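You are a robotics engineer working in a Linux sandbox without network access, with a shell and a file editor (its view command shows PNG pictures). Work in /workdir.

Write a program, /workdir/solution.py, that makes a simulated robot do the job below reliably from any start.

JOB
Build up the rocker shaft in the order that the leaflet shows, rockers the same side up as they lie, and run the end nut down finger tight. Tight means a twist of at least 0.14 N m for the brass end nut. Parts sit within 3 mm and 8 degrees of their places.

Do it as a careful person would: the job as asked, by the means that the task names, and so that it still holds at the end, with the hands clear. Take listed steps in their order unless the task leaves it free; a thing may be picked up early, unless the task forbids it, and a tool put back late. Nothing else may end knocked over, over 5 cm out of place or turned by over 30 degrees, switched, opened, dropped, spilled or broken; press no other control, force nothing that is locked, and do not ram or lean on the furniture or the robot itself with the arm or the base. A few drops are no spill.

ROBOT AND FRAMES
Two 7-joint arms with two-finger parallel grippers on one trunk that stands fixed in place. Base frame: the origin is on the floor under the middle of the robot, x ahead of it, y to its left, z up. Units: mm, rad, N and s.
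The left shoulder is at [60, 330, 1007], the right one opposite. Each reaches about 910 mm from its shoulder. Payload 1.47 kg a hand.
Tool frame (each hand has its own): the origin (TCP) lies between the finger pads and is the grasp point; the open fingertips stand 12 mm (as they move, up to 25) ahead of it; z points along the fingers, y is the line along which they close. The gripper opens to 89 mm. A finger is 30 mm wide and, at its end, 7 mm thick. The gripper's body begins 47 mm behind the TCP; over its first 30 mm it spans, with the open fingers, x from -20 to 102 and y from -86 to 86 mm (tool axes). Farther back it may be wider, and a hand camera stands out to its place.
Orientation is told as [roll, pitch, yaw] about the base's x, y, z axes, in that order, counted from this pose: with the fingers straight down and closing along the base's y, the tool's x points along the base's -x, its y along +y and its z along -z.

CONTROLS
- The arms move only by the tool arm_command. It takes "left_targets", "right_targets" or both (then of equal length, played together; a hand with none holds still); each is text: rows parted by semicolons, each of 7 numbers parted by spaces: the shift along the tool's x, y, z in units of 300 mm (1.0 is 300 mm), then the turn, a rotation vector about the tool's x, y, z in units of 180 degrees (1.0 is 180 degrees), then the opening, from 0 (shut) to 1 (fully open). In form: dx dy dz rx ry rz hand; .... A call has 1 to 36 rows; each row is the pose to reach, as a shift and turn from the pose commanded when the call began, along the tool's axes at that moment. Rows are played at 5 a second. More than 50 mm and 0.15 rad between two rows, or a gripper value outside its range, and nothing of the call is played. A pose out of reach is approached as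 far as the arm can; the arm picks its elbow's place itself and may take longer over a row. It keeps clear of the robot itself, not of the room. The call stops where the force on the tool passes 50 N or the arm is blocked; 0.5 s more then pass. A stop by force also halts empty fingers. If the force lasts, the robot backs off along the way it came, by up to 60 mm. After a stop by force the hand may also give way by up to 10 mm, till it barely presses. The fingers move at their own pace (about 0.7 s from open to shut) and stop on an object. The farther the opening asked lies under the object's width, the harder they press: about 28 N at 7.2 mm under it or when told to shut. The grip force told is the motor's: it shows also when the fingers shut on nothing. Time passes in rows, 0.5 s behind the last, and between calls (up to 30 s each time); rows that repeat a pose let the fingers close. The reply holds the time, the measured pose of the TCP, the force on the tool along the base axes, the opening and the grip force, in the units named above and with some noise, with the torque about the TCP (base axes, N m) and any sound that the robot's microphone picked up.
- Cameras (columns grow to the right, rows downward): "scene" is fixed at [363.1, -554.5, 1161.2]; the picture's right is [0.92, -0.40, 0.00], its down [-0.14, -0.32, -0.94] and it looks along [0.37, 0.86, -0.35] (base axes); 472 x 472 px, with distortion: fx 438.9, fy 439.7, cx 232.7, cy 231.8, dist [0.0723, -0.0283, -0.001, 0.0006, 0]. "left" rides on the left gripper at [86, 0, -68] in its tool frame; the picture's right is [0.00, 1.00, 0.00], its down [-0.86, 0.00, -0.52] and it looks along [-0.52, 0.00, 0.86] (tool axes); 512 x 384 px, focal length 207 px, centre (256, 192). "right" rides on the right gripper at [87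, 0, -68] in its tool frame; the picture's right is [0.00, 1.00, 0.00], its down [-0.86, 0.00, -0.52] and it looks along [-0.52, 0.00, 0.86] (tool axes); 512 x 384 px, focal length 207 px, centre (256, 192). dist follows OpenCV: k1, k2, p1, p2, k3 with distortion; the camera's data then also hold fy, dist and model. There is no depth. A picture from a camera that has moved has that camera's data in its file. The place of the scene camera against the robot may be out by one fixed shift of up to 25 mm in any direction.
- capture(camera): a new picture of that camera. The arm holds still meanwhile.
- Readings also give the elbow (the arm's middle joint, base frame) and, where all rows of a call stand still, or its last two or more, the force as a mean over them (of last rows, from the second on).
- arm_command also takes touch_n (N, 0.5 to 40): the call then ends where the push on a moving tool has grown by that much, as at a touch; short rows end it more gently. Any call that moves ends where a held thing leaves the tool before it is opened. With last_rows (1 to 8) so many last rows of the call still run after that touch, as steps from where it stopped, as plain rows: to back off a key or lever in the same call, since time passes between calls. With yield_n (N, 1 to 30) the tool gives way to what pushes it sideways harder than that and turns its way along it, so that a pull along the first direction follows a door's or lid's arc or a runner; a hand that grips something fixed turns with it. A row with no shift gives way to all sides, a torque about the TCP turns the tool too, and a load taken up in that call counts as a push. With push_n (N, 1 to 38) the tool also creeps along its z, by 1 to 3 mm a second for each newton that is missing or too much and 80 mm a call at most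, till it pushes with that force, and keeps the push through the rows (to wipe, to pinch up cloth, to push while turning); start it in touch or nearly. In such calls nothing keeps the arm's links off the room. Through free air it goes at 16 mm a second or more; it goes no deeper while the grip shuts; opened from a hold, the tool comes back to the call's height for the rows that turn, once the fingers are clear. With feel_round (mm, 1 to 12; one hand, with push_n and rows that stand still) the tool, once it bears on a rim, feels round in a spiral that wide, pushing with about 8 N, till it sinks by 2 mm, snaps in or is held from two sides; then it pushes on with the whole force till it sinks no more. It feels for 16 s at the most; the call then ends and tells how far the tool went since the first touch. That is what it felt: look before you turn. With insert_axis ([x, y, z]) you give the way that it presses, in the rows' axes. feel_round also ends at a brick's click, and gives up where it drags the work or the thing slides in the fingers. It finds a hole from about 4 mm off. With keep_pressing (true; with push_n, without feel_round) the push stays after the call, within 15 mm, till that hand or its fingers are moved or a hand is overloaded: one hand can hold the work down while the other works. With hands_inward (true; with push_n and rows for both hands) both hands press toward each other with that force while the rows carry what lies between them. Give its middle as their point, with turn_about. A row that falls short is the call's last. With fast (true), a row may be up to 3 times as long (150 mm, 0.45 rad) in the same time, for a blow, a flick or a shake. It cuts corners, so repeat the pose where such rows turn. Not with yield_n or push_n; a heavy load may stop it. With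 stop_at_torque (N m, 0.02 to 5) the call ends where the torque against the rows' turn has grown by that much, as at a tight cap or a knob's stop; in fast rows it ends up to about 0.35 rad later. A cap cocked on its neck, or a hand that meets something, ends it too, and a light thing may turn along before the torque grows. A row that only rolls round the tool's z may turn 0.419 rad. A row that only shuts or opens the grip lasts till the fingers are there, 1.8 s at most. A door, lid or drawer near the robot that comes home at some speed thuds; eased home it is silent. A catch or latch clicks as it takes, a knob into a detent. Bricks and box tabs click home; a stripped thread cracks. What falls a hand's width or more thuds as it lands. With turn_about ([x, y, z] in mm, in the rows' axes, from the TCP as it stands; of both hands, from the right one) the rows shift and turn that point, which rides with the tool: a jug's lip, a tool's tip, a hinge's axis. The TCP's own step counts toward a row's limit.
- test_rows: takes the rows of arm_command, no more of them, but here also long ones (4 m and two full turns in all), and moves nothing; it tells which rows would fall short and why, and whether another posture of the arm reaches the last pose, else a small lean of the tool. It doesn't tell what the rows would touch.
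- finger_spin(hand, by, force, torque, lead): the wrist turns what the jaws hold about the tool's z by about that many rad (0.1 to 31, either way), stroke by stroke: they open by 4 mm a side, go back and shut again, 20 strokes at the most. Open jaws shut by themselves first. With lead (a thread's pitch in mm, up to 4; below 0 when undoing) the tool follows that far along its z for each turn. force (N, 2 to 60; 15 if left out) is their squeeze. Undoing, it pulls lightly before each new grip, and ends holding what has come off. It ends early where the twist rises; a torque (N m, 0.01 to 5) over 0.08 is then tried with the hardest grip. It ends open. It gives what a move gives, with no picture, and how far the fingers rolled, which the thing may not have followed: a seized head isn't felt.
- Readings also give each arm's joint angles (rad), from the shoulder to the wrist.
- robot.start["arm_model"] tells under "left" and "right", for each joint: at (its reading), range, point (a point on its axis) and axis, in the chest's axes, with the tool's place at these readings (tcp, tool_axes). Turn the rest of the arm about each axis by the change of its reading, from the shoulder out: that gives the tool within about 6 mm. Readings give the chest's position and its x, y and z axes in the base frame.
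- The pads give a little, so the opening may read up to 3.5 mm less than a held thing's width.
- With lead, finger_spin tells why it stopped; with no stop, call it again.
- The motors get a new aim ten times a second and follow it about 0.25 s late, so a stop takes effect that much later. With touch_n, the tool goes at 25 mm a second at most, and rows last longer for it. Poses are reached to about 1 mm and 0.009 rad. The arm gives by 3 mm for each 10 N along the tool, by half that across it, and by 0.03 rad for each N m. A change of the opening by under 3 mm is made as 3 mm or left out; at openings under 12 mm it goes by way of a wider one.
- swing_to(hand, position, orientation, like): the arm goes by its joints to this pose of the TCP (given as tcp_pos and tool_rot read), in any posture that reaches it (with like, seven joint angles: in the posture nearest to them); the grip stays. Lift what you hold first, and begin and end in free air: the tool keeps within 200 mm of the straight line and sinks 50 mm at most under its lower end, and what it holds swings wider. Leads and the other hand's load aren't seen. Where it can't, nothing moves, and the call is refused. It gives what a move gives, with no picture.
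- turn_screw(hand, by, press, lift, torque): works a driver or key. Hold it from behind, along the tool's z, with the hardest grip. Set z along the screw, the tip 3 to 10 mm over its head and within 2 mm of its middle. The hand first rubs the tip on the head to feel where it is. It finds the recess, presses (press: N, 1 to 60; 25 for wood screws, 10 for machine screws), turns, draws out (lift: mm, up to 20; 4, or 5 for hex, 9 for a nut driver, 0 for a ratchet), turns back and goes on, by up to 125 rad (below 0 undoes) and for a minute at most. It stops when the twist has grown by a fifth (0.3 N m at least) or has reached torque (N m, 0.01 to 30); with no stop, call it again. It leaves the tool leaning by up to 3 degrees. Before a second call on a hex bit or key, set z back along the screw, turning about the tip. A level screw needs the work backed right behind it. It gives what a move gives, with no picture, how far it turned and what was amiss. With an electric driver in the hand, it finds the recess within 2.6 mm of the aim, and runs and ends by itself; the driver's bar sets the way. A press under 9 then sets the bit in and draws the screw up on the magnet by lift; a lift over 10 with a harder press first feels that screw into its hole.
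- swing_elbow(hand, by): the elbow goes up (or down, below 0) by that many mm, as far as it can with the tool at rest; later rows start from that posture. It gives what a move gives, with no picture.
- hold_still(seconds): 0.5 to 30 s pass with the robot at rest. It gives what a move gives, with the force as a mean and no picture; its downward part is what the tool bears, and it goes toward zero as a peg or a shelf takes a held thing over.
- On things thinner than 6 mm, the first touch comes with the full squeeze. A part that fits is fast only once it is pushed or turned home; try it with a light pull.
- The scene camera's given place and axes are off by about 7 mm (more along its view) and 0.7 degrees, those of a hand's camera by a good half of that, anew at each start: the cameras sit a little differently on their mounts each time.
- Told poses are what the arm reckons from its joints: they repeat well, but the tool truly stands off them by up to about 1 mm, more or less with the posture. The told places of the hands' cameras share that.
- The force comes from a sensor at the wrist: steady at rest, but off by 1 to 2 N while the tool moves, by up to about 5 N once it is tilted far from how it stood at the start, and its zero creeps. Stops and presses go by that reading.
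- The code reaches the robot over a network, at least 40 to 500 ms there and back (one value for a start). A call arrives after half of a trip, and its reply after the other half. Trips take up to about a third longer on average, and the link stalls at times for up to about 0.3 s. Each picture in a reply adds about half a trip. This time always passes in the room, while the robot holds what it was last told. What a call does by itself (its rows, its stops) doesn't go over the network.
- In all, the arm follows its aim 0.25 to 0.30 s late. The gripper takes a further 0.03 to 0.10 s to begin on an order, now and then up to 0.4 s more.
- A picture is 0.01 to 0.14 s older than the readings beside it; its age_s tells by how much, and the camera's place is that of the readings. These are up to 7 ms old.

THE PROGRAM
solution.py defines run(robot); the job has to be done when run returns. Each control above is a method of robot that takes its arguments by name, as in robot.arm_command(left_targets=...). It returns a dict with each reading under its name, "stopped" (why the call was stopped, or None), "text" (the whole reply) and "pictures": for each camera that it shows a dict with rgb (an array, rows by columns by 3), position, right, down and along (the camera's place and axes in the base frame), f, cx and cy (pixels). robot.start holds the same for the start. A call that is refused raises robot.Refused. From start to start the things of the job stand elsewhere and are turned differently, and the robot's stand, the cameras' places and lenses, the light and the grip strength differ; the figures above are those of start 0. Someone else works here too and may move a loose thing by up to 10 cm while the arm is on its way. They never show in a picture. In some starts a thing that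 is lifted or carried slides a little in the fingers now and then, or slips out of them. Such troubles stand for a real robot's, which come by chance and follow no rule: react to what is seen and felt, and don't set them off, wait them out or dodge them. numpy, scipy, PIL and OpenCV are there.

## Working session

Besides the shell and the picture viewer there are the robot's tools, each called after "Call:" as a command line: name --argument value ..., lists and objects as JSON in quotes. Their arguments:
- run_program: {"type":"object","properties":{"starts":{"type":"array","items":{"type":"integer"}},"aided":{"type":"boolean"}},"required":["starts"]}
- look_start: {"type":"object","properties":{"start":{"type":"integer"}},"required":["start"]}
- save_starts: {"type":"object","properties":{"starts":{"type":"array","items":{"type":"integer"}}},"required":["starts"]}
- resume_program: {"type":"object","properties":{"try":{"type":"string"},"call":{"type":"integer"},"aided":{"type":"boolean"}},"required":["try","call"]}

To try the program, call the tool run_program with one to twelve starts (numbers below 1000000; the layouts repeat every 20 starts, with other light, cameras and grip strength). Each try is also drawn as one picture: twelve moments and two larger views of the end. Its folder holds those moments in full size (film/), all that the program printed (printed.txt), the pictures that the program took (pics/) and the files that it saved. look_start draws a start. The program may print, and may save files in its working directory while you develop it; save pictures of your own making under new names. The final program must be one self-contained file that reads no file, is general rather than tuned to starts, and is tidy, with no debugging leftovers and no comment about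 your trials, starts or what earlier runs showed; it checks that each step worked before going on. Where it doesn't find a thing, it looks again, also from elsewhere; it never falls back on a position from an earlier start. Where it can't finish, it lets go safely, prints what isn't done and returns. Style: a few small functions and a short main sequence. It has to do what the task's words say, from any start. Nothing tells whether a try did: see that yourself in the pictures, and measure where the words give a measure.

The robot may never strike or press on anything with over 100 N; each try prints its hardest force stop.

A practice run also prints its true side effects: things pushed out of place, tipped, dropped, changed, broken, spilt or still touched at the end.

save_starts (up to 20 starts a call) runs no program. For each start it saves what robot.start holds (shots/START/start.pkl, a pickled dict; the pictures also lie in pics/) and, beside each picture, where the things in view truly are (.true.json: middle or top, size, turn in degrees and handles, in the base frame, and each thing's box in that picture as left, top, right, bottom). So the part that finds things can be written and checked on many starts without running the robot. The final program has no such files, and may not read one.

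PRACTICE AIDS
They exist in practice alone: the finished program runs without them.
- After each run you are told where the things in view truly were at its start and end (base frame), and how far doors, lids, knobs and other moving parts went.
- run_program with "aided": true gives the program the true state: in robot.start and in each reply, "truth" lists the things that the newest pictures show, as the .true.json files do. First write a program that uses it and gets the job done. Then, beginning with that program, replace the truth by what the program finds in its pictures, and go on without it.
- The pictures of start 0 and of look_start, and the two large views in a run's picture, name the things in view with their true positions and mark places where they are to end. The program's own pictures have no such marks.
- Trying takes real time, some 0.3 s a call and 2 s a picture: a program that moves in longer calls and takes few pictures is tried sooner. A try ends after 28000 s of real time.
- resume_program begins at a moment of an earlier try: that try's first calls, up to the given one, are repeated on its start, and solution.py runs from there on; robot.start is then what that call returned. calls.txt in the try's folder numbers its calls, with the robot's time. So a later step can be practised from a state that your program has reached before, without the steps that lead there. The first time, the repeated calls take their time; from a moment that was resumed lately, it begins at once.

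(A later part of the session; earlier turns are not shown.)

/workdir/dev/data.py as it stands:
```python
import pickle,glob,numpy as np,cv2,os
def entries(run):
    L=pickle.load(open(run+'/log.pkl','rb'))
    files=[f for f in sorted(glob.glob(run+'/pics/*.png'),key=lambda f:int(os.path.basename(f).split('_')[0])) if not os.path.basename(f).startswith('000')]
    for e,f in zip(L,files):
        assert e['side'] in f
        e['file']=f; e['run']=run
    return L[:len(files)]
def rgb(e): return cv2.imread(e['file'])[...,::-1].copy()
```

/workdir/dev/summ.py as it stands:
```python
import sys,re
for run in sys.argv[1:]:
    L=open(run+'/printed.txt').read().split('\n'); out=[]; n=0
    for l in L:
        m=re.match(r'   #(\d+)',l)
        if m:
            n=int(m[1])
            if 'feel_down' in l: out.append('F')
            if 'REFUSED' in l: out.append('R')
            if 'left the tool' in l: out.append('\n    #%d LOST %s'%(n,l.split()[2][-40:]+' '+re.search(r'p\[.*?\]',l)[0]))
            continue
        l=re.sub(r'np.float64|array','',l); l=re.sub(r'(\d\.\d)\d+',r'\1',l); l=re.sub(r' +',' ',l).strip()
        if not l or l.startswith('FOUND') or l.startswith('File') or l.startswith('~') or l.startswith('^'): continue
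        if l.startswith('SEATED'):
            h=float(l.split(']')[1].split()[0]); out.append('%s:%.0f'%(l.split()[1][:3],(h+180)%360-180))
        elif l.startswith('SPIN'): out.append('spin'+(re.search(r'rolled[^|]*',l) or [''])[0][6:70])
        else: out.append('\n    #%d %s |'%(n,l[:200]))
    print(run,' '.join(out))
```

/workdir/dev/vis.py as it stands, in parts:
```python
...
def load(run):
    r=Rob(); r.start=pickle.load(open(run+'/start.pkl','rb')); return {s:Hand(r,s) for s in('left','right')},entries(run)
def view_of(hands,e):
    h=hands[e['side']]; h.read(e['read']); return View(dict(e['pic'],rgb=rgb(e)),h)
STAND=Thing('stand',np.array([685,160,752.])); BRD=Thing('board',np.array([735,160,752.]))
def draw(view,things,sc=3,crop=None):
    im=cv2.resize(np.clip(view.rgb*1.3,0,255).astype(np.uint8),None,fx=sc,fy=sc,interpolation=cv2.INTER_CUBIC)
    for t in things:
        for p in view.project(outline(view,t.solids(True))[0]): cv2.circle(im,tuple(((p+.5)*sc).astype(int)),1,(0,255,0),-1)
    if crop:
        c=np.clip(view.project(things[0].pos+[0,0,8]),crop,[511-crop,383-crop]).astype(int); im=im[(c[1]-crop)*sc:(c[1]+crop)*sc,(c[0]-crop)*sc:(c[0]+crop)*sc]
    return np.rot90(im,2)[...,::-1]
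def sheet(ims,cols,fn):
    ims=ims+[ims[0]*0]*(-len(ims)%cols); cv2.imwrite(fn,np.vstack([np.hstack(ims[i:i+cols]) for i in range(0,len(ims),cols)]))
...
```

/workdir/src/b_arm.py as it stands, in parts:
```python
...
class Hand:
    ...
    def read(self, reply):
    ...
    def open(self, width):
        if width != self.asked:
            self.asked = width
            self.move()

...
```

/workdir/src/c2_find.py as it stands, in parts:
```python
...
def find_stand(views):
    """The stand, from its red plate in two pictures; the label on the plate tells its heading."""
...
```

Call:
run_program --starts '[3,12,16,18,19,20,21,22,24,25,26,27]' --aided true

```text
start 3: the program ran to its end; ended at 679 s after 306 calls; force stops 0; side effects: none; picture: runs/019_start3/film.png
truly, at the start (base frame, mm): black exhaust rocker middle [692.0, 405.0, 760.0], turned -82.0 degrees; alloy pedestal middle [700.0, 304.0, 762.0], turned -86.0 degrees; blue inlet rocker middle [767.0, -110.0, 760.0], turned -85.0 degrees; yellow spacer spring middle [620.0, -20.0, 767.0], turned -90.0 degrees; black exhaust rocker middle [621.0, 410.0, 760.0], turned -96.0 degrees; alloy pedestal middle [780.0, 311.0, 762.0], turned -95.0 degrees; blue inlet rocker middle [691.0, -105.0, 760.0], turned -98.0 degrees; yellow spacer spring middle [690.0, -20.0, 767.0], turned -90.0 degrees; black exhaust rocker middle [766.0, 410.0, 760.0], turned -94.0 degrees; alloy pedestal middle [620.0, 305.0, 762.0], turned -90.0 degrees; blue inlet rocker middle [622.0, -110.0, 760.0], turned -86.0 degrees; bronze thrust collar middle [765.0, -10.0, 757.0], turned -90.0 degrees; brass end nut middle [645.0, 45.0, 758.0], turned -90.0 degrees; rocker shaft stand middle [685.0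, 160.0, 884.0], turned -90.0 degrees; rocker job board middle [735.0, 160.0, 752.0], turned -90.0 degrees
truly, at the end (base frame, mm): black exhaust rocker middle [686.0, 155.0, 868.0], turned -91.0 degrees; alloy pedestal middle [675.0, 159.0, 886.0], turned -89.0 degrees; blue inlet rocker middle [687.0, 155.0, 986.0], turned -82.0 degrees; yellow spacer spring middle [685.0, 159.0, 845.0], turned -90.0 degrees; black exhaust rocker middle [686.0, 155.0, 786.0], turned -91.0 degrees; alloy pedestal middle [675.0, 160.0, 968.0], turned -91.0 degrees; blue inlet rocker middle [686.0, 155.0, 904.0], turned -91.0 degrees; yellow spacer spring middle [685.0, 159.0, 927.0], turned -90.0 degrees; black exhaust rocker middle [686.0, 155.0, 950.0], turned -90.0 degrees; alloy pedestal middle [675.0, 159.0, 804.0], turned -89.0 degrees; blue inlet rocker middle [686.0, 155.0, 822.0], turned -91.0 degrees; bronze thrust collar middle [685.0, 160.0, 999.0], turned -92.0 degrees; brass end nut middle [685.0, 160.0, 1012.0], turned -87.0 degrees; rocker shaft stand middle [685.0, 160.0, 884.0], turned -90.0 degrees

start 12: the program ran to its end; ended at 656 s after 364 calls; force stops 0; side effects: wk post2 on the floor; picture: runs/019_start12/film.png
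truly, at the start (base frame, mm): black exhaust rocker middle [692.0, 406.0, 760.0], turned -82.0 degrees; alloy pedestal middle [700.0, 304.0, 762.0], turned -86.0 degrees; blue inlet rocker middle [767.0, -109.0, 760.0], turned -85.0 degrees; yellow spacer spring middle [620.0, -20.0, 767.0], turned -90.0 degrees; black exhaust rocker middle [621.0, 410.0, 760.0], turned -96.0 degrees; alloy pedestal middle [780.0, 311.0, 762.0], turned -95.0 degrees; blue inlet rocker middle [691.0, -105.0, 760.0], turned -98.0 degrees; yellow spacer spring middle [690.0, -20.0, 767.0], turned -90.0 degrees; black exhaust rocker middle [766.0, 410.0, 760.0], turned -94.0 degrees; alloy pedestal middle [620.0, 305.0, 762.0], turned -90.0 degrees; blue inlet rocker middle [622.0, -109.0, 760.0], turned -86.0 degrees; bronze thrust collar middle [765.0, -10.0, 757.0], turned -90.0 degrees; brass end nut middle [645.0, 45.0, 758.0], turned -90.0 degrees; rocker shaft stand middle [685.0, 160.0, 884.0], turned -90.0 degrees; rocker job board middle [735.0, 160.0, 752.0], turned -90.0 degrees
truly, at the end (base frame, mm): black exhaust rocker middle [687.0, 155.0, 868.0], turned -91.0 degrees; alloy pedestal middle [676.0, 160.0, 886.0], turned -90.0 degrees; blue inlet rocker middle [767.0, -109.0, 760.0], turned -85.0 degrees; yellow spacer spring middle [685.0, 159.0, 845.0], turned -90.0 degrees; black exhaust rocker middle [687.0, 156.0, 786.0], turned -91.0 degrees; alloy pedestal middle [64.0, 471.0, 10.0], turned 69.0 degrees; blue inlet rocker middle [687.0, 156.0, 904.0], turned -90.0 degrees; yellow spacer spring middle [685.0, 160.0, 927.0], turned -90.0 degrees; black exhaust rocker middle [687.0, 155.0, 950.0], turned -91.0 degrees; alloy pedestal middle [676.0, 160.0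, 804.0], turned -90.0 degrees; blue inlet rocker middle [687.0, 155.0, 822.0], turned -91.0 degrees; bronze thrust collar middle [765.0, -10.0, 757.0], turned -90.0 degrees; brass end nut middle [645.0, 45.0, 758.0], turned -90.0 degrees; rocker shaft stand middle [685.0, 160.0, 884.0], turned -90.0 degrees

start 16: the program ran to its end; ended at 862 s after 342 calls; force stops 0; side effects: none; picture: runs/019_start16/film.png
truly, at the start (base frame, mm): black exhaust rocker middle [692.0, 405.0, 760.0], turned -82.0 degrees; alloy pedestal middle [700.0, 304.0, 762.0], turned -86.0 degrees; blue inlet rocker middle [767.0, -110.0, 760.0], turned -85.0 degrees; yellow spacer spring middle [620.0, -20.0, 767.0], turned -90.0 degrees; black exhaust rocker middle [621.0, 410.0, 760.0], turned -96.0 degrees; alloy pedestal middle [780.0, 311.0, 762.0], turned -95.0 degrees; blue inlet rocker middle [691.0, -105.0, 760.0], turned -98.0 degrees; yellow spacer spring middle [690.0, -20.0, 767.0], turned -90.0 degrees; black exhaust rocker middle [766.0, 410.0, 760.0], turned -94.0 degrees; alloy pedestal middle [620.0, 305.0, 762.0], turned -90.0 degrees; blue inlet rocker middle [622.0, -110.0, 760.0], turned -86.0 degrees; bronze thrust collar middle [765.0, -10.0, 757.0], turned -90.0 degrees; brass end nut middle [645.0, 45.0, 758.0], turned -90.0 degrees; rocker shaft stand middle [685.0, 160.0, 884.0], turned -90.0 degrees
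truly, at the end (base frame, mm): black exhaust rocker middle [686.0, 155.0, 868.0], turned -95.0 degrees; alloy pedestal middle [676.0, 159.0, 886.0], turned -89.0 degrees; blue inlet rocker middle [687.0, 155.0, 986.0], turned -91.0 degrees; yellow spacer spring middle [686.0, 159.0, 845.0], turned -92.0 degrees; black exhaust rocker middle [686.0, 155.0, 786.0], turned -90.0 degrees; alloy pedestal middle [676.0, 159.0, 968.0], turned -89.0 degrees; blue inlet rocker middle [687.0, 155.0, 904.0], turned -91.0 degrees; yellow spacer spring middle [685.0, 160.0, 927.0], turned -90.0 degrees; black exhaust rocker middle [687.0, 155.0, 950.0], turned -91.0 degrees; alloy pedestal middle [676.0, 159.0, 804.0], turned -89.0 degrees; blue inlet rocker middle [686.0, 156.0, 822.0], turned -91.0 degrees; bronze thrust collar middle [685.0, 160.0, 999.0], turned -89.0 degrees; brass end nut middle [685.0, 160.0, 1012.0], turned -87.0 degrees; rocker shaft stand middle [685.0, 160.0, 884.0], turned -90.0 degrees

start 18: the program ran to its end; ended at 806 s after 334 calls; force stops 0; side effects: none; picture: runs/019_start18/film.png
truly, at the start (base frame, mm): black exhaust rocker middle [692.0, 406.0, 760.0], turned -82.0 degrees; alloy pedestal middle [700.0, 304.0, 762.0], turned -86.0 degrees; blue inlet rocker middle [767.0, -109.0, 760.0], turned -85.0 degrees; yellow spacer spring middle [620.0, -20.0, 767.0], turned -90.0 degrees; black exhaust rocker middle [621.0, 410.0, 760.0], turned -96.0 degrees; alloy pedestal middle [780.0, 311.0, 762.0], turned -95.0 degrees; blue inlet rocker middle [691.0, -105.0, 760.0], turned -98.0 degrees; yellow spacer spring middle [690.0, -20.0, 767.0], turned -90.0 degrees; black exhaust rocker middle [766.0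, 410.0, 760.0], turned -94.0 degrees; alloy pedestal middle [620.0, 305.0, 762.0], turned -90.0 degrees; blue inlet rocker middle [622.0, -109.0, 760.0], turned -86.0 degrees; bronze thrust collar middle [765.0, -10.0, 757.0], turned -90.0 degrees; brass end nut middle [645.0, 45.0, 758.0], turned -90.0 degrees
truly, at the end (base frame, mm): black exhaust rocker middle [686.0, 156.0, 868.0], turned -91.0 degrees; alloy pedestal middle [675.0, 160.0, 886.0], turned -90.0 degrees; blue inlet rocker middle [686.0, 155.0, 986.0], turned -91.0 degrees; yellow spacer spring middle [684.0, 161.0, 845.0], turned -90.0 degrees; black exhaust rocker middle [686.0, 155.0, 786.0], turned -90.0 degrees; alloy pedestal middle [675.0, 160.0, 968.0], turned -89.0 degrees; blue inlet rocker middle [686.0, 156.0, 904.0], turned -91.0 degrees; yellow spacer spring middle [685.0, 160.0, 927.0], turned -90.0 degrees; black exhaust rocker middle [686.0, 156.0, 950.0], turned -91.0 degrees; alloy pedestal middle [676.0, 160.0, 804.0], turned -90.0 degrees; blue inlet rocker middle [687.0, 155.0, 822.0], turned -91.0 degrees; bronze thrust collar middle [685.0, 160.0, 999.0], turned -92.0 degrees; brass end nut middle [685.0, 160.0, 1012.0], turned -86.0 degrees; rocker shaft stand middle [685.0, 160.0, 884.0], turned -90.0 degrees

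start 19: the program ran to its end; ended at 763 s after 309 calls; force stops 0; side effects: none; picture: runs/019_start19/film.png
truly, at the start (base frame, mm): black exhaust rocker middle [692.0, 405.0, 760.0], turned -82.0 degrees; alloy pedestal middle [700.0, 304.0, 762.0], turned -86.0 degrees; blue inlet rocker middle [767.0, -110.0, 760.0], turned -85.0 degrees; yellow spacer spring middle [620.0, -20.0, 767.0], turned -90.0 degrees; black exhaust rocker middle [621.0, 410.0, 760.0], turned -96.0 degrees; alloy pedestal middle [780.0, 311.0, 762.0], turned -95.0 degrees; blue inlet rocker middle [691.0, -105.0, 760.0], turned -98.0 degrees; yellow spacer spring middle [690.0, -20.0, 767.0], turned -90.0 degrees; black exhaust rocker middle [766.0, 410.0, 760.0], turned -94.0 degrees; alloy pedestal middle [620.0, 305.0, 762.0], turned -90.0 degrees; blue inlet rocker middle [622.0, -110.0, 760.0], turned -86.0 degrees; bronze thrust collar middle [765.0, -10.0, 757.0], turned -90.0 degrees; brass end nut middle [645.0, 45.0, 758.0], turned -90.0 degrees
truly, at the end (base frame, mm): black exhaust rocker middle [686.0, 156.0, 868.0], turned -91.0 degrees; alloy pedestal middle [675.0, 161.0, 886.0], turned -91.0 degrees; blue inlet rocker middle [686.0, 155.0, 986.0], turned -91.0 degrees; yellow spacer spring middle [684.0, 160.0, 845.0], turned -90.0 degrees; black exhaust rocker middle [686.0, 156.0, 786.0], turned -90.0 degrees; alloy pedestal middle [675.0, 160.0, 968.0], turned -91.0 degrees; blue inlet rocker middle [686.0, 155.0, 904.0], turned -89.0 degrees; yellow spacer spring middle [684.0, 160.0, 927.0], turned -90.0 degrees; black exhaust rocker middle [686.0, 155.0, 950.0], turned -90.0 degrees; alloy pedestal middle [675.0, 160.0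, 804.0], turned -90.0 degrees; blue inlet rocker middle [686.0, 156.0, 822.0], turned -91.0 degrees; bronze thrust collar middle [685.0, 160.0, 999.0], turned -90.0 degrees; brass end nut middle [685.0, 160.0, 1012.0], turned -87.0 degrees; rocker shaft stand middle [685.0, 160.0, 884.0], turned -90.0 degrees

start 20: the program ran to its end; ended at 693 s after 308 calls; force stops 0; side effects: none; picture: runs/019_start20/film.png
truly, at the start (base frame, mm): black exhaust rocker middle [692.0, 405.0, 760.0], turned -82.0 degrees; alloy pedestal middle [700.0, 304.0, 762.0], turned -86.0 degrees; blue inlet rocker middle [767.0, -110.0, 760.0], turned -85.0 degrees; yellow spacer spring middle [620.0, -20.0, 767.0], turned -90.0 degrees; black exhaust rocker middle [621.0, 410.0, 760.0], turned -96.0 degrees; alloy pedestal middle [780.0, 311.0, 762.0], turned -95.0 degrees; blue inlet rocker middle [691.0, -105.0, 760.0], turned -98.0 degrees; yellow spacer spring middle [690.0, -20.0, 767.0], turned -90.0 degrees; black exhaust rocker middle [766.0, 410.0, 760.0], turned -94.0 degrees; alloy pedestal middle [620.0, 305.0, 762.0], turned -90.0 degrees; blue inlet rocker middle [622.0, -110.0, 760.0], turned -86.0 degrees; bronze thrust collar middle [765.0, -10.0, 757.0], turned -90.0 degrees; brass end nut middle [645.0, 45.0, 758.0], turned -90.0 degrees; rocker shaft stand middle [685.0, 160.0, 884.0], turned -90.0 degrees; rocker job board middle [735.0, 160.0, 752.0], turned -90.0 degrees
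truly, at the end (base frame, mm): black exhaust rocker middle [686.0, 155.0, 868.0], turned -94.0 degrees; alloy pedestal middle [675.0, 160.0, 886.0], turned -90.0 degrees; blue inlet rocker middle [687.0, 155.0, 986.0], turned -91.0 degrees; yellow spacer spring middle [686.0, 159.0, 845.0], turned -90.0 degrees; black exhaust rocker middle [686.0, 155.0, 786.0], turned -90.0 degrees; alloy pedestal middle [676.0, 160.0, 968.0], turned -90.0 degrees; blue inlet rocker middle [687.0, 155.0, 904.0], turned -90.0 degrees; yellow spacer spring middle [685.0, 159.0, 927.0], turned -90.0 degrees; black exhaust rocker middle [686.0, 156.0, 950.0], turned -90.0 degrees; alloy pedestal middle [676.0, 160.0, 804.0], turned -90.0 degrees; blue inlet rocker middle [687.0, 155.0, 822.0], turned -90.0 degrees; bronze thrust collar middle [685.0, 160.0, 999.0], turned -90.0 degrees; brass end nut middle [685.0, 160.0, 1012.0], turned -87.0 degrees; rocker shaft stand middle [685.0, 160.0, 884.0], turned -90.0 degrees

start 21: the program ran to its end; ended at 793 s after 321 calls; force stops 0; side effects: none; picture: runs/019_start21/film.png
truly, at the start (base frame, mm): black exhaust rocker middle [692.0, 405.0, 760.0], turned -82.0 degrees; alloy pedestal middle [700.0, 304.0, 762.0], turned -86.0 degrees; blue inlet rocker middle [767.0, -110.0, 760.0], turned -85.0 degrees; yellow spacer spring middle [620.0, -20.0, 767.0], turned -90.0 degrees; black exhaust rocker middle [621.0, 410.0, 760.0], turned -96.0 degrees; alloy pedestal middle [780.0, 311.0, 762.0], turned -95.0 degrees; blue inlet rocker middle [691.0, -105.0, 760.0], turned -98.0 degrees; yellow spacer spring middle [690.0, -20.0, 767.0], turned -90.0 degrees; black exhaust rocker middle [766.0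, 410.0, 760.0], turned -94.0 degrees; alloy pedestal middle [620.0, 305.0, 762.0], turned -90.0 degrees; blue inlet rocker middle [622.0, -110.0, 760.0], turned -86.0 degrees; bronze thrust collar middle [765.0, -10.0, 757.0], turned -90.0 degrees; brass end nut middle [645.0, 45.0, 758.0], turned -90.0 degrees; rocker shaft stand middle [685.0, 160.0, 884.0], turned -90.0 degrees
truly, at the end (base frame, mm): black exhaust rocker middle [686.0, 156.0, 868.0], turned -91.0 degrees; alloy pedestal middle [675.0, 160.0, 886.0], turned -89.0 degrees; blue inlet rocker middle [686.0, 155.0, 986.0], turned -91.0 degrees; yellow spacer spring middle [684.0, 160.0, 845.0], turned -90.0 degrees; black exhaust rocker middle [686.0, 155.0, 786.0], turned -90.0 degrees; alloy pedestal middle [675.0, 160.0, 968.0], turned -89.0 degrees; blue inlet rocker middle [686.0, 156.0, 904.0], turned -91.0 degrees; yellow spacer spring middle [685.0, 160.0, 927.0], turned -90.0 degrees; black exhaust rocker middle [686.0, 155.0, 950.0], turned -92.0 degrees; alloy pedestal middle [675.0, 160.0, 804.0], turned -89.0 degrees; blue inlet rocker middle [686.0, 156.0, 822.0], turned -91.0 degrees; bronze thrust collar middle [685.0, 160.0, 999.0], turned -90.0 degrees; brass end nut middle [685.0, 160.0, 1012.0], turned -87.0 degrees; rocker shaft stand middle [685.0, 160.0, 884.0], turned -90.0 degrees

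start 22: the program ran to its end; ended at 830 s after 306 calls; force stops 0; side effects: none; picture: runs/019_start22/film.png
truly, at the start (base frame, mm): black exhaust rocker middle [692.0, 405.0, 760.0], turned -82.0 degrees; alloy pedestal middle [700.0, 304.0, 762.0], turned -86.0 degrees; blue inlet rocker middle [767.0, -110.0, 760.0], turned -85.0 degrees; yellow spacer spring middle [620.0, -20.0, 767.0], turned -90.0 degrees; black exhaust rocker middle [621.0, 410.0, 760.0], turned -96.0 degrees; alloy pedestal middle [780.0, 311.0, 762.0], turned -95.0 degrees; blue inlet rocker middle [691.0, -105.0, 760.0], turned -98.0 degrees; yellow spacer spring middle [690.0, -20.0, 767.0], turned -90.0 degrees; black exhaust rocker middle [766.0, 410.0, 760.0], turned -94.0 degrees; alloy pedestal middle [620.0, 305.0, 762.0], turned -90.0 degrees; blue inlet rocker middle [622.0, -110.0, 760.0], turned -86.0 degrees; bronze thrust collar middle [765.0, -10.0, 757.0], turned -90.0 degrees; brass end nut middle [645.0, 45.0, 758.0], turned -90.0 degrees
truly, at the end (base frame, mm): black exhaust rocker middle [687.0, 155.0, 868.0], turned -90.0 degrees; alloy pedestal middle [676.0, 160.0, 886.0], turned -90.0 degrees; blue inlet rocker middle [687.0, 155.0, 986.0], turned -91.0 degrees; yellow spacer spring middle [685.0, 159.0, 845.0], turned -90.0 degrees; black exhaust rocker middle [687.0, 155.0, 786.0], turned -90.0 degrees; alloy pedestal middle [676.0, 160.0, 968.0], turned -90.0 degrees; blue inlet rocker middle [686.0, 155.0, 904.0], turned -90.0 degrees; yellow spacer spring middle [685.0, 159.0, 927.0], turned -90.0 degrees; black exhaust rocker middle [687.0, 155.0, 950.0], turned -90.0 degrees; alloy pedestal middle [676.0, 159.0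, 804.0], turned -89.0 degrees; blue inlet rocker middle [687.0, 155.0, 822.0], turned -91.0 degrees; bronze thrust collar middle [685.0, 159.0, 999.0], turned -90.0 degrees; brass end nut middle [685.0, 159.0, 1012.0], turned -88.0 degrees; rocker shaft stand middle [685.0, 159.0, 884.0], turned -90.0 degrees

start 24: the program ran to its end; ended at 570 s after 290 calls; force stops 0; side effects: none; picture: runs/019_start24/film.png
truly, at the start (base frame, mm): black exhaust rocker middle [692.0, 405.0, 760.0], turned -82.0 degrees; alloy pedestal middle [700.0, 304.0, 762.0], turned -86.0 degrees; blue inlet rocker middle [767.0, -110.0, 760.0], turned -85.0 degrees; yellow spacer spring middle [620.0, -20.0, 767.0], turned -90.0 degrees; black exhaust rocker middle [621.0, 410.0, 760.0], turned -96.0 degrees; alloy pedestal middle [780.0, 311.0, 762.0], turned -95.0 degrees; blue inlet rocker middle [691.0, -105.0, 760.0], turned -98.0 degrees; yellow spacer spring middle [690.0, -20.0, 767.0], turned -90.0 degrees; black exhaust rocker middle [766.0, 410.0, 760.0], turned -94.0 degrees; alloy pedestal middle [620.0, 305.0, 762.0], turned -90.0 degrees; blue inlet rocker middle [622.0, -110.0, 760.0], turned -86.0 degrees; bronze thrust collar middle [765.0, -10.0, 757.0], turned -90.0 degrees; brass end nut middle [645.0, 45.0, 758.0], turned -90.0 degrees; rocker shaft stand middle [685.0, 160.0, 884.0], turned -90.0 degrees; rocker job board middle [735.0, 160.0, 752.0], turned -90.0 degrees
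truly, at the end (base frame, mm): black exhaust rocker middle [687.0, 155.0, 786.0], turned -91.0 degrees; alloy pedestal middle [676.0, 159.0, 886.0], turned -90.0 degrees; blue inlet rocker middle [767.0, -110.0, 760.0], turned -85.0 degrees; yellow spacer spring middle [686.0, 159.0, 845.0], turned -90.0 degrees; black exhaust rocker middle [665.0, 201.0, 772.0], turned -115.0 degrees; alloy pedestal middle [781.0, 310.0, 762.0], turned -95.0 degrees; blue inlet rocker middle [687.0, 155.0, 904.0], turned -92.0 degrees; yellow spacer spring middle [686.0, 159.0, 927.0], turned -90.0 degrees; black exhaust rocker middle [687.0, 155.0, 868.0], turned -91.0 degrees; alloy pedestal middle [676.0, 159.0, 804.0], turned -90.0 degrees; blue inlet rocker middle [687.0, 155.0, 822.0], turned -90.0 degrees; bronze thrust collar middle [765.0, -10.0, 757.0], turned -90.0 degrees; brass end nut middle [645.0, 45.0, 758.0], turned -90.0 degrees; rocker shaft stand middle [686.0, 160.0, 884.0], turned -90.0 degrees

start 25: the program ran to its end; ended at 757 s after 325 calls; force stops 0; side effects: none; picture: runs/019_start25/film.png
truly, at the start (base frame, mm): black exhaust rocker middle [692.0, 405.0, 760.0], turned -82.0 degrees; alloy pedestal middle [700.0, 304.0, 762.0], turned -86.0 degrees; blue inlet rocker middle [767.0, -110.0, 760.0], turned -85.0 degrees; yellow spacer spring middle [620.0, -20.0, 767.0], turned -90.0 degrees; black exhaust rocker middle [621.0, 410.0, 760.0], turned -96.0 degrees; alloy pedestal middle [780.0, 311.0, 762.0], turned -95.0 degrees; blue inlet rocker middle [691.0, -105.0, 760.0], turned -98.0 degrees; yellow spacer spring middle [690.0, -20.0, 767.0], turned -90.0 degrees; black exhaust rocker middle [766.0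, 410.0, 760.0], turned -94.0 degrees; alloy pedestal middle [620.0, 305.0, 762.0], turned -90.0 degrees; blue inlet rocker middle [622.0, -110.0, 760.0], turned -86.0 degrees; bronze thrust collar middle [765.0, -10.0, 757.0], turned -90.0 degrees; brass end nut middle [645.0, 45.0, 758.0], turned -90.0 degrees; rocker shaft stand middle [685.0, 160.0, 884.0], turned -90.0 degrees
truly, at the end (base frame, mm): black exhaust rocker middle [686.0, 155.0, 868.0], turned -91.0 degrees; alloy pedestal middle [676.0, 159.0, 886.0], turned -89.0 degrees; blue inlet rocker middle [687.0, 155.0, 986.0], turned -90.0 degrees; yellow spacer spring middle [685.0, 159.0, 845.0], turned -90.0 degrees; black exhaust rocker middle [687.0, 155.0, 786.0], turned -92.0 degrees; alloy pedestal middle [675.0, 159.0, 968.0], turned -89.0 degrees; blue inlet rocker middle [687.0, 155.0, 904.0], turned -90.0 degrees; yellow spacer spring middle [685.0, 159.0, 927.0], turned -90.0 degrees; black exhaust rocker middle [686.0, 155.0, 950.0], turned -92.0 degrees; alloy pedestal middle [676.0, 159.0, 804.0], turned -89.0 degrees; blue inlet rocker middle [687.0, 155.0, 822.0], turned -90.0 degrees; bronze thrust collar middle [685.0, 159.0, 999.0], turned -90.0 degrees; brass end nut middle [685.0, 160.0, 1012.0], turned -87.0 degrees; rocker shaft stand middle [685.0, 160.0, 884.0], turned -90.0 degrees

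start 26: the program ran to its end; ended at 279 s after 164 calls; force stops 0; side effects: none; picture: runs/019_start26/film.png
truly, at the start (base frame, mm): black exhaust rocker middle [692.0, 405.0, 760.0], turned -82.0 degrees; alloy pedestal middle [700.0, 304.0, 762.0], turned -86.0 degrees; blue inlet rocker middle [767.0, -110.0, 760.0], turned -85.0 degrees; yellow spacer spring middle [620.0, -20.0, 767.0], turned -90.0 degrees; black exhaust rocker middle [621.0, 410.0, 760.0], turned -96.0 degrees; alloy pedestal middle [780.0, 311.0, 762.0], turned -95.0 degrees; blue inlet rocker middle [691.0, -105.0, 760.0], turned -98.0 degrees; yellow spacer spring middle [690.0, -20.0, 767.0], turned -90.0 degrees; black exhaust rocker middle [766.0, 410.0, 760.0], turned -94.0 degrees; alloy pedestal middle [620.0, 305.0, 762.0], turned -90.0 degrees; blue inlet rocker middle [622.0, -110.0, 760.0], turned -86.0 degrees; bronze thrust collar middle [765.0, -10.0, 757.0], turned -90.0 degrees; brass end nut middle [645.0, 45.0, 758.0], turned -90.0 degrees; rocker shaft stand middle [685.0, 160.0, 884.0], turned -90.0 degrees; rocker job board middle [735.0, 160.0, 752.0], turned -90.0 degrees
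truly, at the end (base frame, mm): black exhaust rocker middle [692.0, 405.0, 760.0], turned -82.0 degrees; alloy pedestal middle [700.0, 304.0, 762.0], turned -86.0 degrees; blue inlet rocker middle [767.0, -110.0, 760.0], turned -85.0 degrees; yellow spacer spring middle [620.0, -20.0, 767.0], turned -90.0 degrees; black exhaust rocker middle [621.0, 410.0, 760.0], turned -96.0 degrees; alloy pedestal middle [780.0, 310.0, 762.0], turned -95.0 degrees; blue inlet rocker middle [691.0, -105.0, 760.0], turned -98.0 degrees; yellow spacer spring middle [690.0, -20.0, 767.0], turned -90.0 degrees; black exhaust rocker middle [766.0, 410.0, 760.0], turned -94.0 degrees; alloy pedestal middle [620.0, 305.0, 762.0], turned -90.0 degrees; blue inlet rocker middle [622.0, -110.0, 760.0], turned -86.0 degrees; bronze thrust collar middle [765.0, -10.0, 757.0], turned -90.0 degrees; brass end nut middle [645.0, 45.0, 758.0], turned -90.0 degrees; rocker shaft stand middle [685.0, 160.0, 884.0], turned -90.0 degrees

start 27: the program ran to its end; ended at 326 s after 164 calls; force stops 0; side effects: none; picture: runs/019_start27/film.png
truly, at the start (base frame, mm): black exhaust rocker middle [692.0, 406.0, 760.0], turned -82.0 degrees; alloy pedestal middle [700.0, 304.0, 762.0], turned -86.0 degrees; blue inlet rocker middle [767.0, -109.0, 760.0], turned -85.0 degrees; yellow spacer spring middle [620.0, -20.0, 767.0], turned -90.0 degrees; black exhaust rocker middle [621.0, 410.0, 760.0], turned -96.0 degrees; alloy pedestal middle [780.0, 311.0, 762.0], turned -95.0 degrees; blue inlet rocker middle [691.0, -105.0, 760.0], turned -98.0 degrees; yellow spacer spring middle [690.0, -20.0, 767.0], turned -90.0 degrees; black exhaust rocker middle [766.0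, 410.0, 760.0], turned -94.0 degrees; alloy pedestal middle [620.0, 305.0, 762.0], turned -90.0 degrees; blue inlet rocker middle [622.0, -109.0, 760.0], turned -86.0 degrees; bronze thrust collar middle [765.0, -10.0, 757.0], turned -90.0 degrees; brass end nut middle [645.0, 45.0, 758.0], turned -90.0 degrees; rocker shaft stand middle [685.0, 160.0, 884.0], turned -90.0 degrees
truly, at the end (base frame, mm): black exhaust rocker middle [692.0, 406.0, 760.0], turned -82.0 degrees; alloy pedestal middle [700.0, 304.0, 762.0], turned -86.0 degrees; blue inlet rocker middle [767.0, -109.0, 760.0], turned -85.0 degrees; yellow spacer spring middle [620.0, -20.0, 767.0], turned -90.0 degrees; black exhaust rocker middle [621.0, 410.0, 760.0], turned -96.0 degrees; alloy pedestal middle [780.0, 311.0, 762.0], turned -95.0 degrees; blue inlet rocker middle [691.0, -105.0, 760.0], turned -98.0 degrees; yellow spacer spring middle [690.0, -20.0, 767.0], turned -90.0 degrees; black exhaust rocker middle [766.0, 410.0, 760.0], turned -94.0 degrees; alloy pedestal middle [620.0, 305.0, 762.0], turned -90.0 degrees; blue inlet rocker middle [622.0, -109.0, 760.0], turned -86.0 degrees; bronze thrust collar middle [765.0, -10.0, 757.0], turned -90.0 degrees; brass end nut middle [645.0, 45.0, 758.0], turned -90.0 degrees; rocker shaft stand middle [685.0, 160.0, 884.0], turned -90.0 degrees; rocker job board middle [735.0, 160.0, 752.0], turned -90.0 degrees
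```

```bash
cd /workdir; python dev/summ.py runs/019_* | sed 's/spin[^ ]* [^ ]* [^ ]* [^ ]* //g' | grep -v STAND | cut -c1-170 | uniq -f1; for s in 26 27; do grep -m3 "FOUND\|STAND" runs/019_start$s/printed.txt | cut -c1-250; done
```

```text
runs/019_start12 
    #71 LOST add_part>fetch>pick_up p[617.6, -111.9, 872.5] 
    #71 the blue rocker slipped in the fingers; trying again | 
    #83 LOST add_part>bring_over_shaft>travel>swing p[641.6, -64.4, 929.1] 
    #85 the blue rocker slipped in the fingers; trying again | 
    #99 the shaft is not where it was; trying again | 
    #111 AIM [0. 1.6 0. ] 0.6 | blu:-0 spr:0 
    #156 AIM [ 0.6 -3.6 0. ] 0.5 | F bla:-1 F ped:-2 blu:1 spr:0 bla:-7 bla:1 
    #281 the left arm found no free way; trying again | 
    #296 LOST add_part>fetch>pick_up p[696.6, 313.9, 869.6] 
    #296 the pedestal slipped in the fingers; trying again | 
    #310 AIM [ 1.5 -4.4 0. ] 0.4 | 
    #318 LOST add_part>bring_over_shaft>travel>swing p[674.7, 278.3, 1057.2] 
    #320 the pedestal slipped in the fingers; trying again | 
    #327 no pedestal was found within reach; trying again | 
    #363 Not done: the pedestal could not be fitted. Still to be fitted: pedestal, blue rocker, collar, nut. | 
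    #364 end t 656.2 |
runs/019_start16 
    #70 LOST add_part>fetch>pick_up p[617.8, -111.7, 867.8] 
    #70 the blue rocker slipped in the fingers; trying again | blu:0 spr:0 F bla:-5 bla:-3 
    #156 the pedestal did not come between the fingers; trying again | F ped:-1 blu:0 F spr:0 bla:-1 
    #246 the left arm found no free way; trying again | ped:-1 blu:1 col:0 
    #317 AIM [-0.3 0. 0. ] 0.5 | 
    #330 TOUCH [0.9 0.1 8.7] | [0.1 1.9 6.9] 39.3 [0.6 0.6 3.8] 39.3 [-0.1 1.5 3.1] 39.3 [0.5 1.8 0.3] 39.3 nut:-57 
    #341 The rocker shaft is built up and its nut is tight. | 
    #342 end t 861.7 |
runs/019_start18 
    #108 AIM [2.6 3.1 0. ] 0.3 | F F bla:-3 F ped:-0 
    #156 AIM [3.9 0.9 0. ] 0.5 | 
    #164 the blue rocker did not come between the fingers; trying again | F blu:1 spr:0 
    #212 AIM [ 3. -4.2 0. ] 0.6 | bla:-3 
    #238 the left arm found no free way; trying again | ped:0 blu:2 col:0 
    #309 AIM [ 2.4 -2.5 0. ] 0.7 | 
    #322 TOUCH [0.5 0.1 8.8] | [0.1 0.1 6.7] 39.1 [0.1 0.4 4.1] 39.1 [0.7 1.0 2.1] 39.1 [ 0.5 0.8 -0.4] 39.1 nut:-57 
    #333 The rocker shaft is built up and its nut is tight. | 
    #334 end t 805.5 |
runs/019_start19 
    #213 the left arm found no free way; trying again | F ped:0 blu:-0 col:0 
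    #284 AIM [-1.0 -0.0 0. ] 0.5 | 
    #297 TOUCH [0.6 0.2 9.1] | [1.1 0.7 6.6] 39.2 [ 1.2 -0.1 4.6] 39.2 [1.5 0.0 2.2] 39.2 [ 1.1 0.6 -1.2] 39.2 nut:-0 
    #308 The rocker shaft is built up and its nut is tight. | 
    #309 end t 762.4 |
runs/019_start20 
    #211 the pedestal did not come between the fingers; trying again | R R ped:0 blu:1 F col:0 
    #283 AIM [-1.5 0.1 0. ] 0.6 | 
    #296 TOUCH [0.6 0.0 8.6] | [ 1.4 -1.0 7.3] 39.2 [ 1.4 -0.5 3.3] 39.2 [ 0.1 -0.0 1.6] 39.2 [ 1.0 -0.9 0.2] 39.2 nut:-62 
    #307 The rocker shaft is built up and its nut is tight. | 
    #308 end t 692.8 |
runs/019_start21 
    #32 the black rocker did not come between the fingers; trying again | F bla:1 F ped:-2 F blu:0 spr:0 F bla:-1 F ped:0 blu:0 F spr:0 F bla:-2 
    #224 the left arm found no free way; trying again | ped:-0 F blu:0 F col:0 
    #296 AIM [-0.8 0.7 0. ] 0.6 | 
    #309 TOUCH [ 0.6 -0.3 8.9] | [0.0 0.9 6.8] 39.1 [0.1 0.5 4.6] 39.1 [-1.0 0.8 1.9] 39.1 [-0.6 0.2 0.1] 39.1 nut:-54 
    #320 The rocker shaft is built up and its nut is tight. | 
    #321 end t 792.9 |
runs/019_start22 
    #210 the left arm found no free way; trying again | F ped:-1 blu:1 col:0 
    #281 AIM [-0.6 -0.7 0. ] 0.6 | 
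    #294 TOUCH [0.1 0.1 8.7] | [-0.0 0.4 7.1] 39.2 [-0.0 0.8 4.3] 39.2 [-0.5 0.8 2.4] 39.2 [-0.2 0.4 0.3] 39.2 nut:-59 
    #305 The rocker shaft is built up and its nut is tight. | 
    #306 end t 829.9 |
runs/019_start24 
    #34 LOST add_part>bring_over_shaft p[679.6, 181.3, 1055.9] bla:4 
    #51 the black rocker fell beside the shaft; trying again | 
    #63 the black rocker did not come between the fingers; trying again | F bla:-2 F ped:-2 blu:1 spr:0 bla:-2 F ped:0 F blu:-1 spr:0 
    #230 no black rocker was found within reach; trying again | 
    #247 the black rocker did not come between the fingers; trying again | 
    #253 no black rocker was found within reach; trying again | 
    #289 Not done: the black rocker could not be fitted. Still to be fitted: black rocker, pedestal, blue rocker, collar, nut. | 
    #290 end t 570.4 |
runs/019_start25 
    #226 the left arm found no free way; trying again | ped:-0 blu:1 F col:0 
    #300 AIM [-1.6 -0.3 0. ] 0.6 | 
    #313 TOUCH [0.7 0.4 9.0] | [1.0 0.4 7.1] 39.4 [-0.3 0.6 4.5] 39.4 [0.7 0.0 2.7] 39.4 [ 1.0 0.0 -0.5] 39.4 nut:-58 
    #324 The rocker shaft is built up and its nut is tight. | 
    #325 end t 756.8 |
runs/019_start26 
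    #29 AIM [ 17. -37.8 0. ] 0.3 | 
    #32 the black rocker is not where it was; trying again | 
    #40 AIM [ 8.6 -5.6 0. ] 0.4 | 
    #43 the black rocker is not where it was; trying again | 
    #55 AIM [ 10.4 -51.6 0. ] 0.3 | 
    #58 the black rocker is not where it was; trying again | 
    #70 AIM [ 17.6 -36.6 0. ] 0.3 | 
    #73 the black rocker is not where it was; trying again | 
    #85 AIM [ 11.8 -44. 0. ] 0.3 | 
    #88 the black rocker is not where it was; trying again | 
    #100 AIM [ 10.8 -43.4 0. ] 0.3 | 
    #103 the black rocker is not where it was; trying again | 
    #115 AIM [ 17.2 -38.6 0. ] 0.3 | 
    #118 the black rocker is not where it was; trying again | 
    #130 AIM [ 10.6 -43.6 0. ] 0.3 | 
    #133 the black rocker is not where it was; trying again | 
    #145 AIM [ 11.6 -50.4 0. ] 0.3 | 
    #148 the black rocker is not where it was; trying again | 
    #160 AIM [ 17.8 -37.2 0. ] 0.3 | 
    #163 the black rocker is not where it was; trying again | 
    #163 Not done: the black rocker could not be fitted. Still to be fitted: black rocker, pedestal, blue rocker, spring, black rocker, pedestal, blue rocker, spring, bla
    #164 end t 279.1 |
runs/019_start27 
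    #29 AIM [ 18.2 -33.2 0. ] 0.3 | 
    #32 the black rocker is not where it was; trying again | 
    #40 AIM [ 9.2 -4.2 0. ] 0.3 | 
    #43 the black rocker is not where it was; trying again | 
    #55 AIM [ 11.8 -45. 0. ] 0.2 | 
    #58 the black rocker is not where it was; trying again | 
    #70 AIM [ 17.6 -33.2 0. ] 0.3 | 
    #73 the black rocker is not where it was; trying again | 
    #85 AIM [ 12.4 -38.6 0. ] 0.3 | 
    #88 the black rocker is not where it was; trying again | 
    #100 AIM [ 10.8 -43.8 0. ] 0.3 | 
    #103 the black rocker is not where it was; trying again | 
    #115 AIM [ 16.8 -40.4 0. ] 0.3 | 
    #118 the black rocker is not where it was; trying again | 
    #130 AIM [ 14. -39.2 0. ] 0.3 | 
    #133 the black rocker is not where it was; trying again | 
    #145 AIM [ 11.6 -45.2 0. ] 0.3 | 
    #148 the black rocker is not where it was; trying again | 
    #160 AIM [ 18. -32.6 0. ] 0.3 | 
    #163 the black rocker is not where it was; trying again | 
    #163 Not done: the black rocker could not be fitted. Still to be fitted: black rocker, pedestal, blue rocker, spring, black rocker, pedestal, blue rocker, spring, bla
    #164 end t 325.4 |
runs/019_start3 
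    #210 the left arm found no free way; trying again | ped:-1 blu:1 col:0 
    #281 AIM [-0.4 0.4 0. ] 0.6 | 
    #294 TOUCH [0.8 0.1 9.9] | [ 1.0 -0.3 7.4] 39.2 [1.4 0.4 4.6] 39.6 [-0.3 -0.4 3.6] 39.6 [ 0.7 -0.7 1.1] 39.6 nut:-54 
    #305 The rocker shaft is built up and its nut is tight. | 
    #306 end t 679.4 |
STAND [(array([703.23324968, 154.23081804, 735.39504186]), np.float64(-0.55), np.float64(0.45037543773651123)), (array([702.48324968, 151.53081804, 732.54504186]), np.float64(-0.4), np.float64(0.39449071884155273))]
STAND [(array([704.96584406, 155.43911619, 737.5585246 ]), np.float64(-0.6000000000000056), np.float64(0.4866330325603485)), (array([702.41584406, 157.98911619, 733.5085246 ]), np.float64(-0.15000000000000568), np.float64(0.43260008096694946))]
```

```bash
cd /workdir; cat > dev/v2.py <<'E'
exec(open('dev/vis.py').read())
ims=[]
for run in sorted(sum((glob.glob(a) for a in sys.argv[1:]),[])):
    hands,L=load(run)
    E=[e for e in L if 'find_work' in e['who']]
    V=[view_of(hands,e) for e in E]
    st=find_stand(V[:2])
    line=[l for l in open(run+'/printed.txt') if l.startswith('STAND')]
    print(run[-11:],len(E),st and (st.pos-STAND.pos,round(st.heading,1),round(st.score,2)),line and [np.round(np.array(eval(x))-STAND.pos,1).tolist() for x in __import__('re').findall(r'array\((\[.*?\])',line[0])])
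    if abs(st.pos-STAND.pos).max()>8: ims+=[draw(v,[st],3,60) for v in V[:2]]+[draw(v,[STAND],3,60) for v in V[:2]]
sheet(ims,4,'v/a.png')
E
python dev/v2.py 'runs/019*' 'runs/017*'
```

```text
/017_start0 4 (array([-1.14,  1.16,  0.8 ]), np.float64(0.6), np.float64(0.34)) [[0.1, -0.5, -0.9], [2.2, 1.4, -0.3]]
/017_start1 6 None [[-0.6, -1.3, -1.0], [1.2, -0.1, -1.2]]Traceback (most recent call last):
  File "/workdir/dev/v2.py", line 10, in <module>
    if abs(st.pos-STAND.pos).max()>8: ims+=[draw(v,[st],3,60) for v in V[:2]]+[draw(v,[STAND],3,60) for v in V[:2]]
           ^^^^^^
AttributeError: 'NoneType' object has no attribute 'pos'
```

View /workdir/v/a.png

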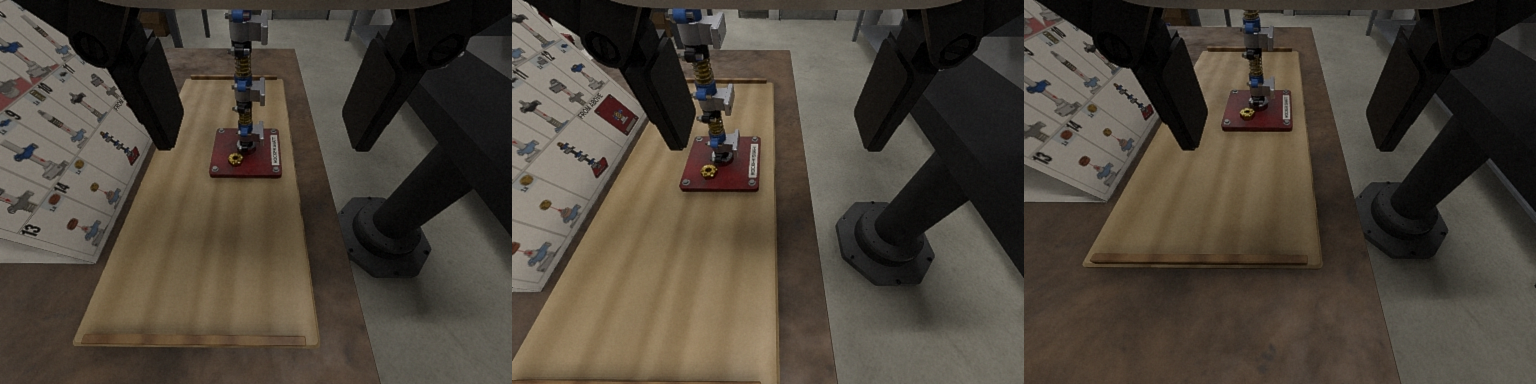

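```bash
cd /workdir; sed -i 's/    if abs(st.pos-STAND.pos).max()>8: ims.*/    if not st or abs(st.pos-STAND.pos).max()>8: ims+=[draw(v,[st or STAND],3,60) for v in V[:2]]+[draw(v,[STAND],3,60) for v in V[:2]]/; s/round(st.heading,1),round(st.score,2)/"%.1f %.2f"%(st.heading,st.score)/' dev/v2.py; python dev/v2.py 'runs/019*' 'runs/017*'
```

```text
/017_start0 4 (array([-1.14,  1.16,  0.8 ]), '0.6 0.34') [[0.1, -0.5, -0.9], [2.2, 1.4, -0.3]]
/017_start1 6 None [[-0.6, -1.3, -1.0], [1.2, -0.1, -1.2]]
/017_start2 4 (array([-1.38, -0.42,  1.54]), '-0.2 0.38') [[0.4, -1.4, -0.9], [-1.0, 3.4, -0.3]]
/017_start4 4 (array([-2.23,  2.69,  0.83]), '-0.4 0.36') [[0.8, 0.0, 0.0], [1.1, 1.8, -0.6]]
/017_start5 4 (array([-2.18, -1.41, -0.61]), '0.0 0.31') [[-0.1, -0.7, -0.9], [-0.1, 0.6, -0.9]]
/017_start6 4 (array([ 1.26, -0.79,  0.52]), '0.8 0.42') [[-0.5, -1.9, -0.0], [1.0, 2.0, 0.7]]
019_start12 4 (array([ 5.71, -3.73, -5.24]), '-0.2 0.32') [[0.9, -1.3, -0.7], [0.2, 0.5, -1.3]]
019_start16 4 (array([ 0.15, -7.67, -2.96]), '-0.2 0.40') [[0.3, -3.5, -1.4], [-0.1, -0.3, -1.0]]
019_start18 4 (array([ 0.98, -2.82, -2.  ]), '0.0 0.33') [[0.4, -3.2, -0.9], [-0.4, 5.2, -1.8]]
019_start19 4 (array([-3.25, -1.52,  3.97]), '-0.6 0.30') [[1.4, -2.1, 0.4], [-0.8, 2.1, -0.7]]
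019_start20 4 (array([-3.45,  0.9 ,  1.8 ]), '0.2 0.42') [[-0.0, -0.7, -0.6], [1.2, 1.4, 0.9]]
019_start21 4 (array([ 5.9 , -1.88, -1.91]), '0.2 0.34') [[0.8, -2.3, -0.4], [-0.3, 0.7, -0.6]]
019_start22 4 (array([-1.53,  0.05,  1.42]), '0.0 0.34') [[1.1, -1.3, -1.1], [0.2, 0.9, -0.8]]
019_start24 4 (array([ 6.62, -1.03, -5.33]), '-0.4 0.30') [[1.7, 0.8, 0.0], [-0.1, -0.3, -1.2]]
019_start25 4 (array([1.07, 0.12, 0.44]), '0.2 0.31') [[-0.2, -2.2, -0.7], [1.6, 0.5, 0.4]]
019_start26 4 (array([ 17.58, -15.43, -15.7 ]), '0.0 0.35') [[18.2, -5.8, -16.6], [17.5, -8.5, -19.5]]
019_start27 4 (array([ 14.18, -13.98, -12.63]), '-0.2 0.31') [[20.0, -4.6, -14.4], [17.4, -2.0, -18.5]]
/019_start3 4 (array([ 5.26, -5.36, -7.79]), '0.6 0.32') [[-0.4, -2.6, -0.9], [-0.2, 0.2, -1.0]]
```

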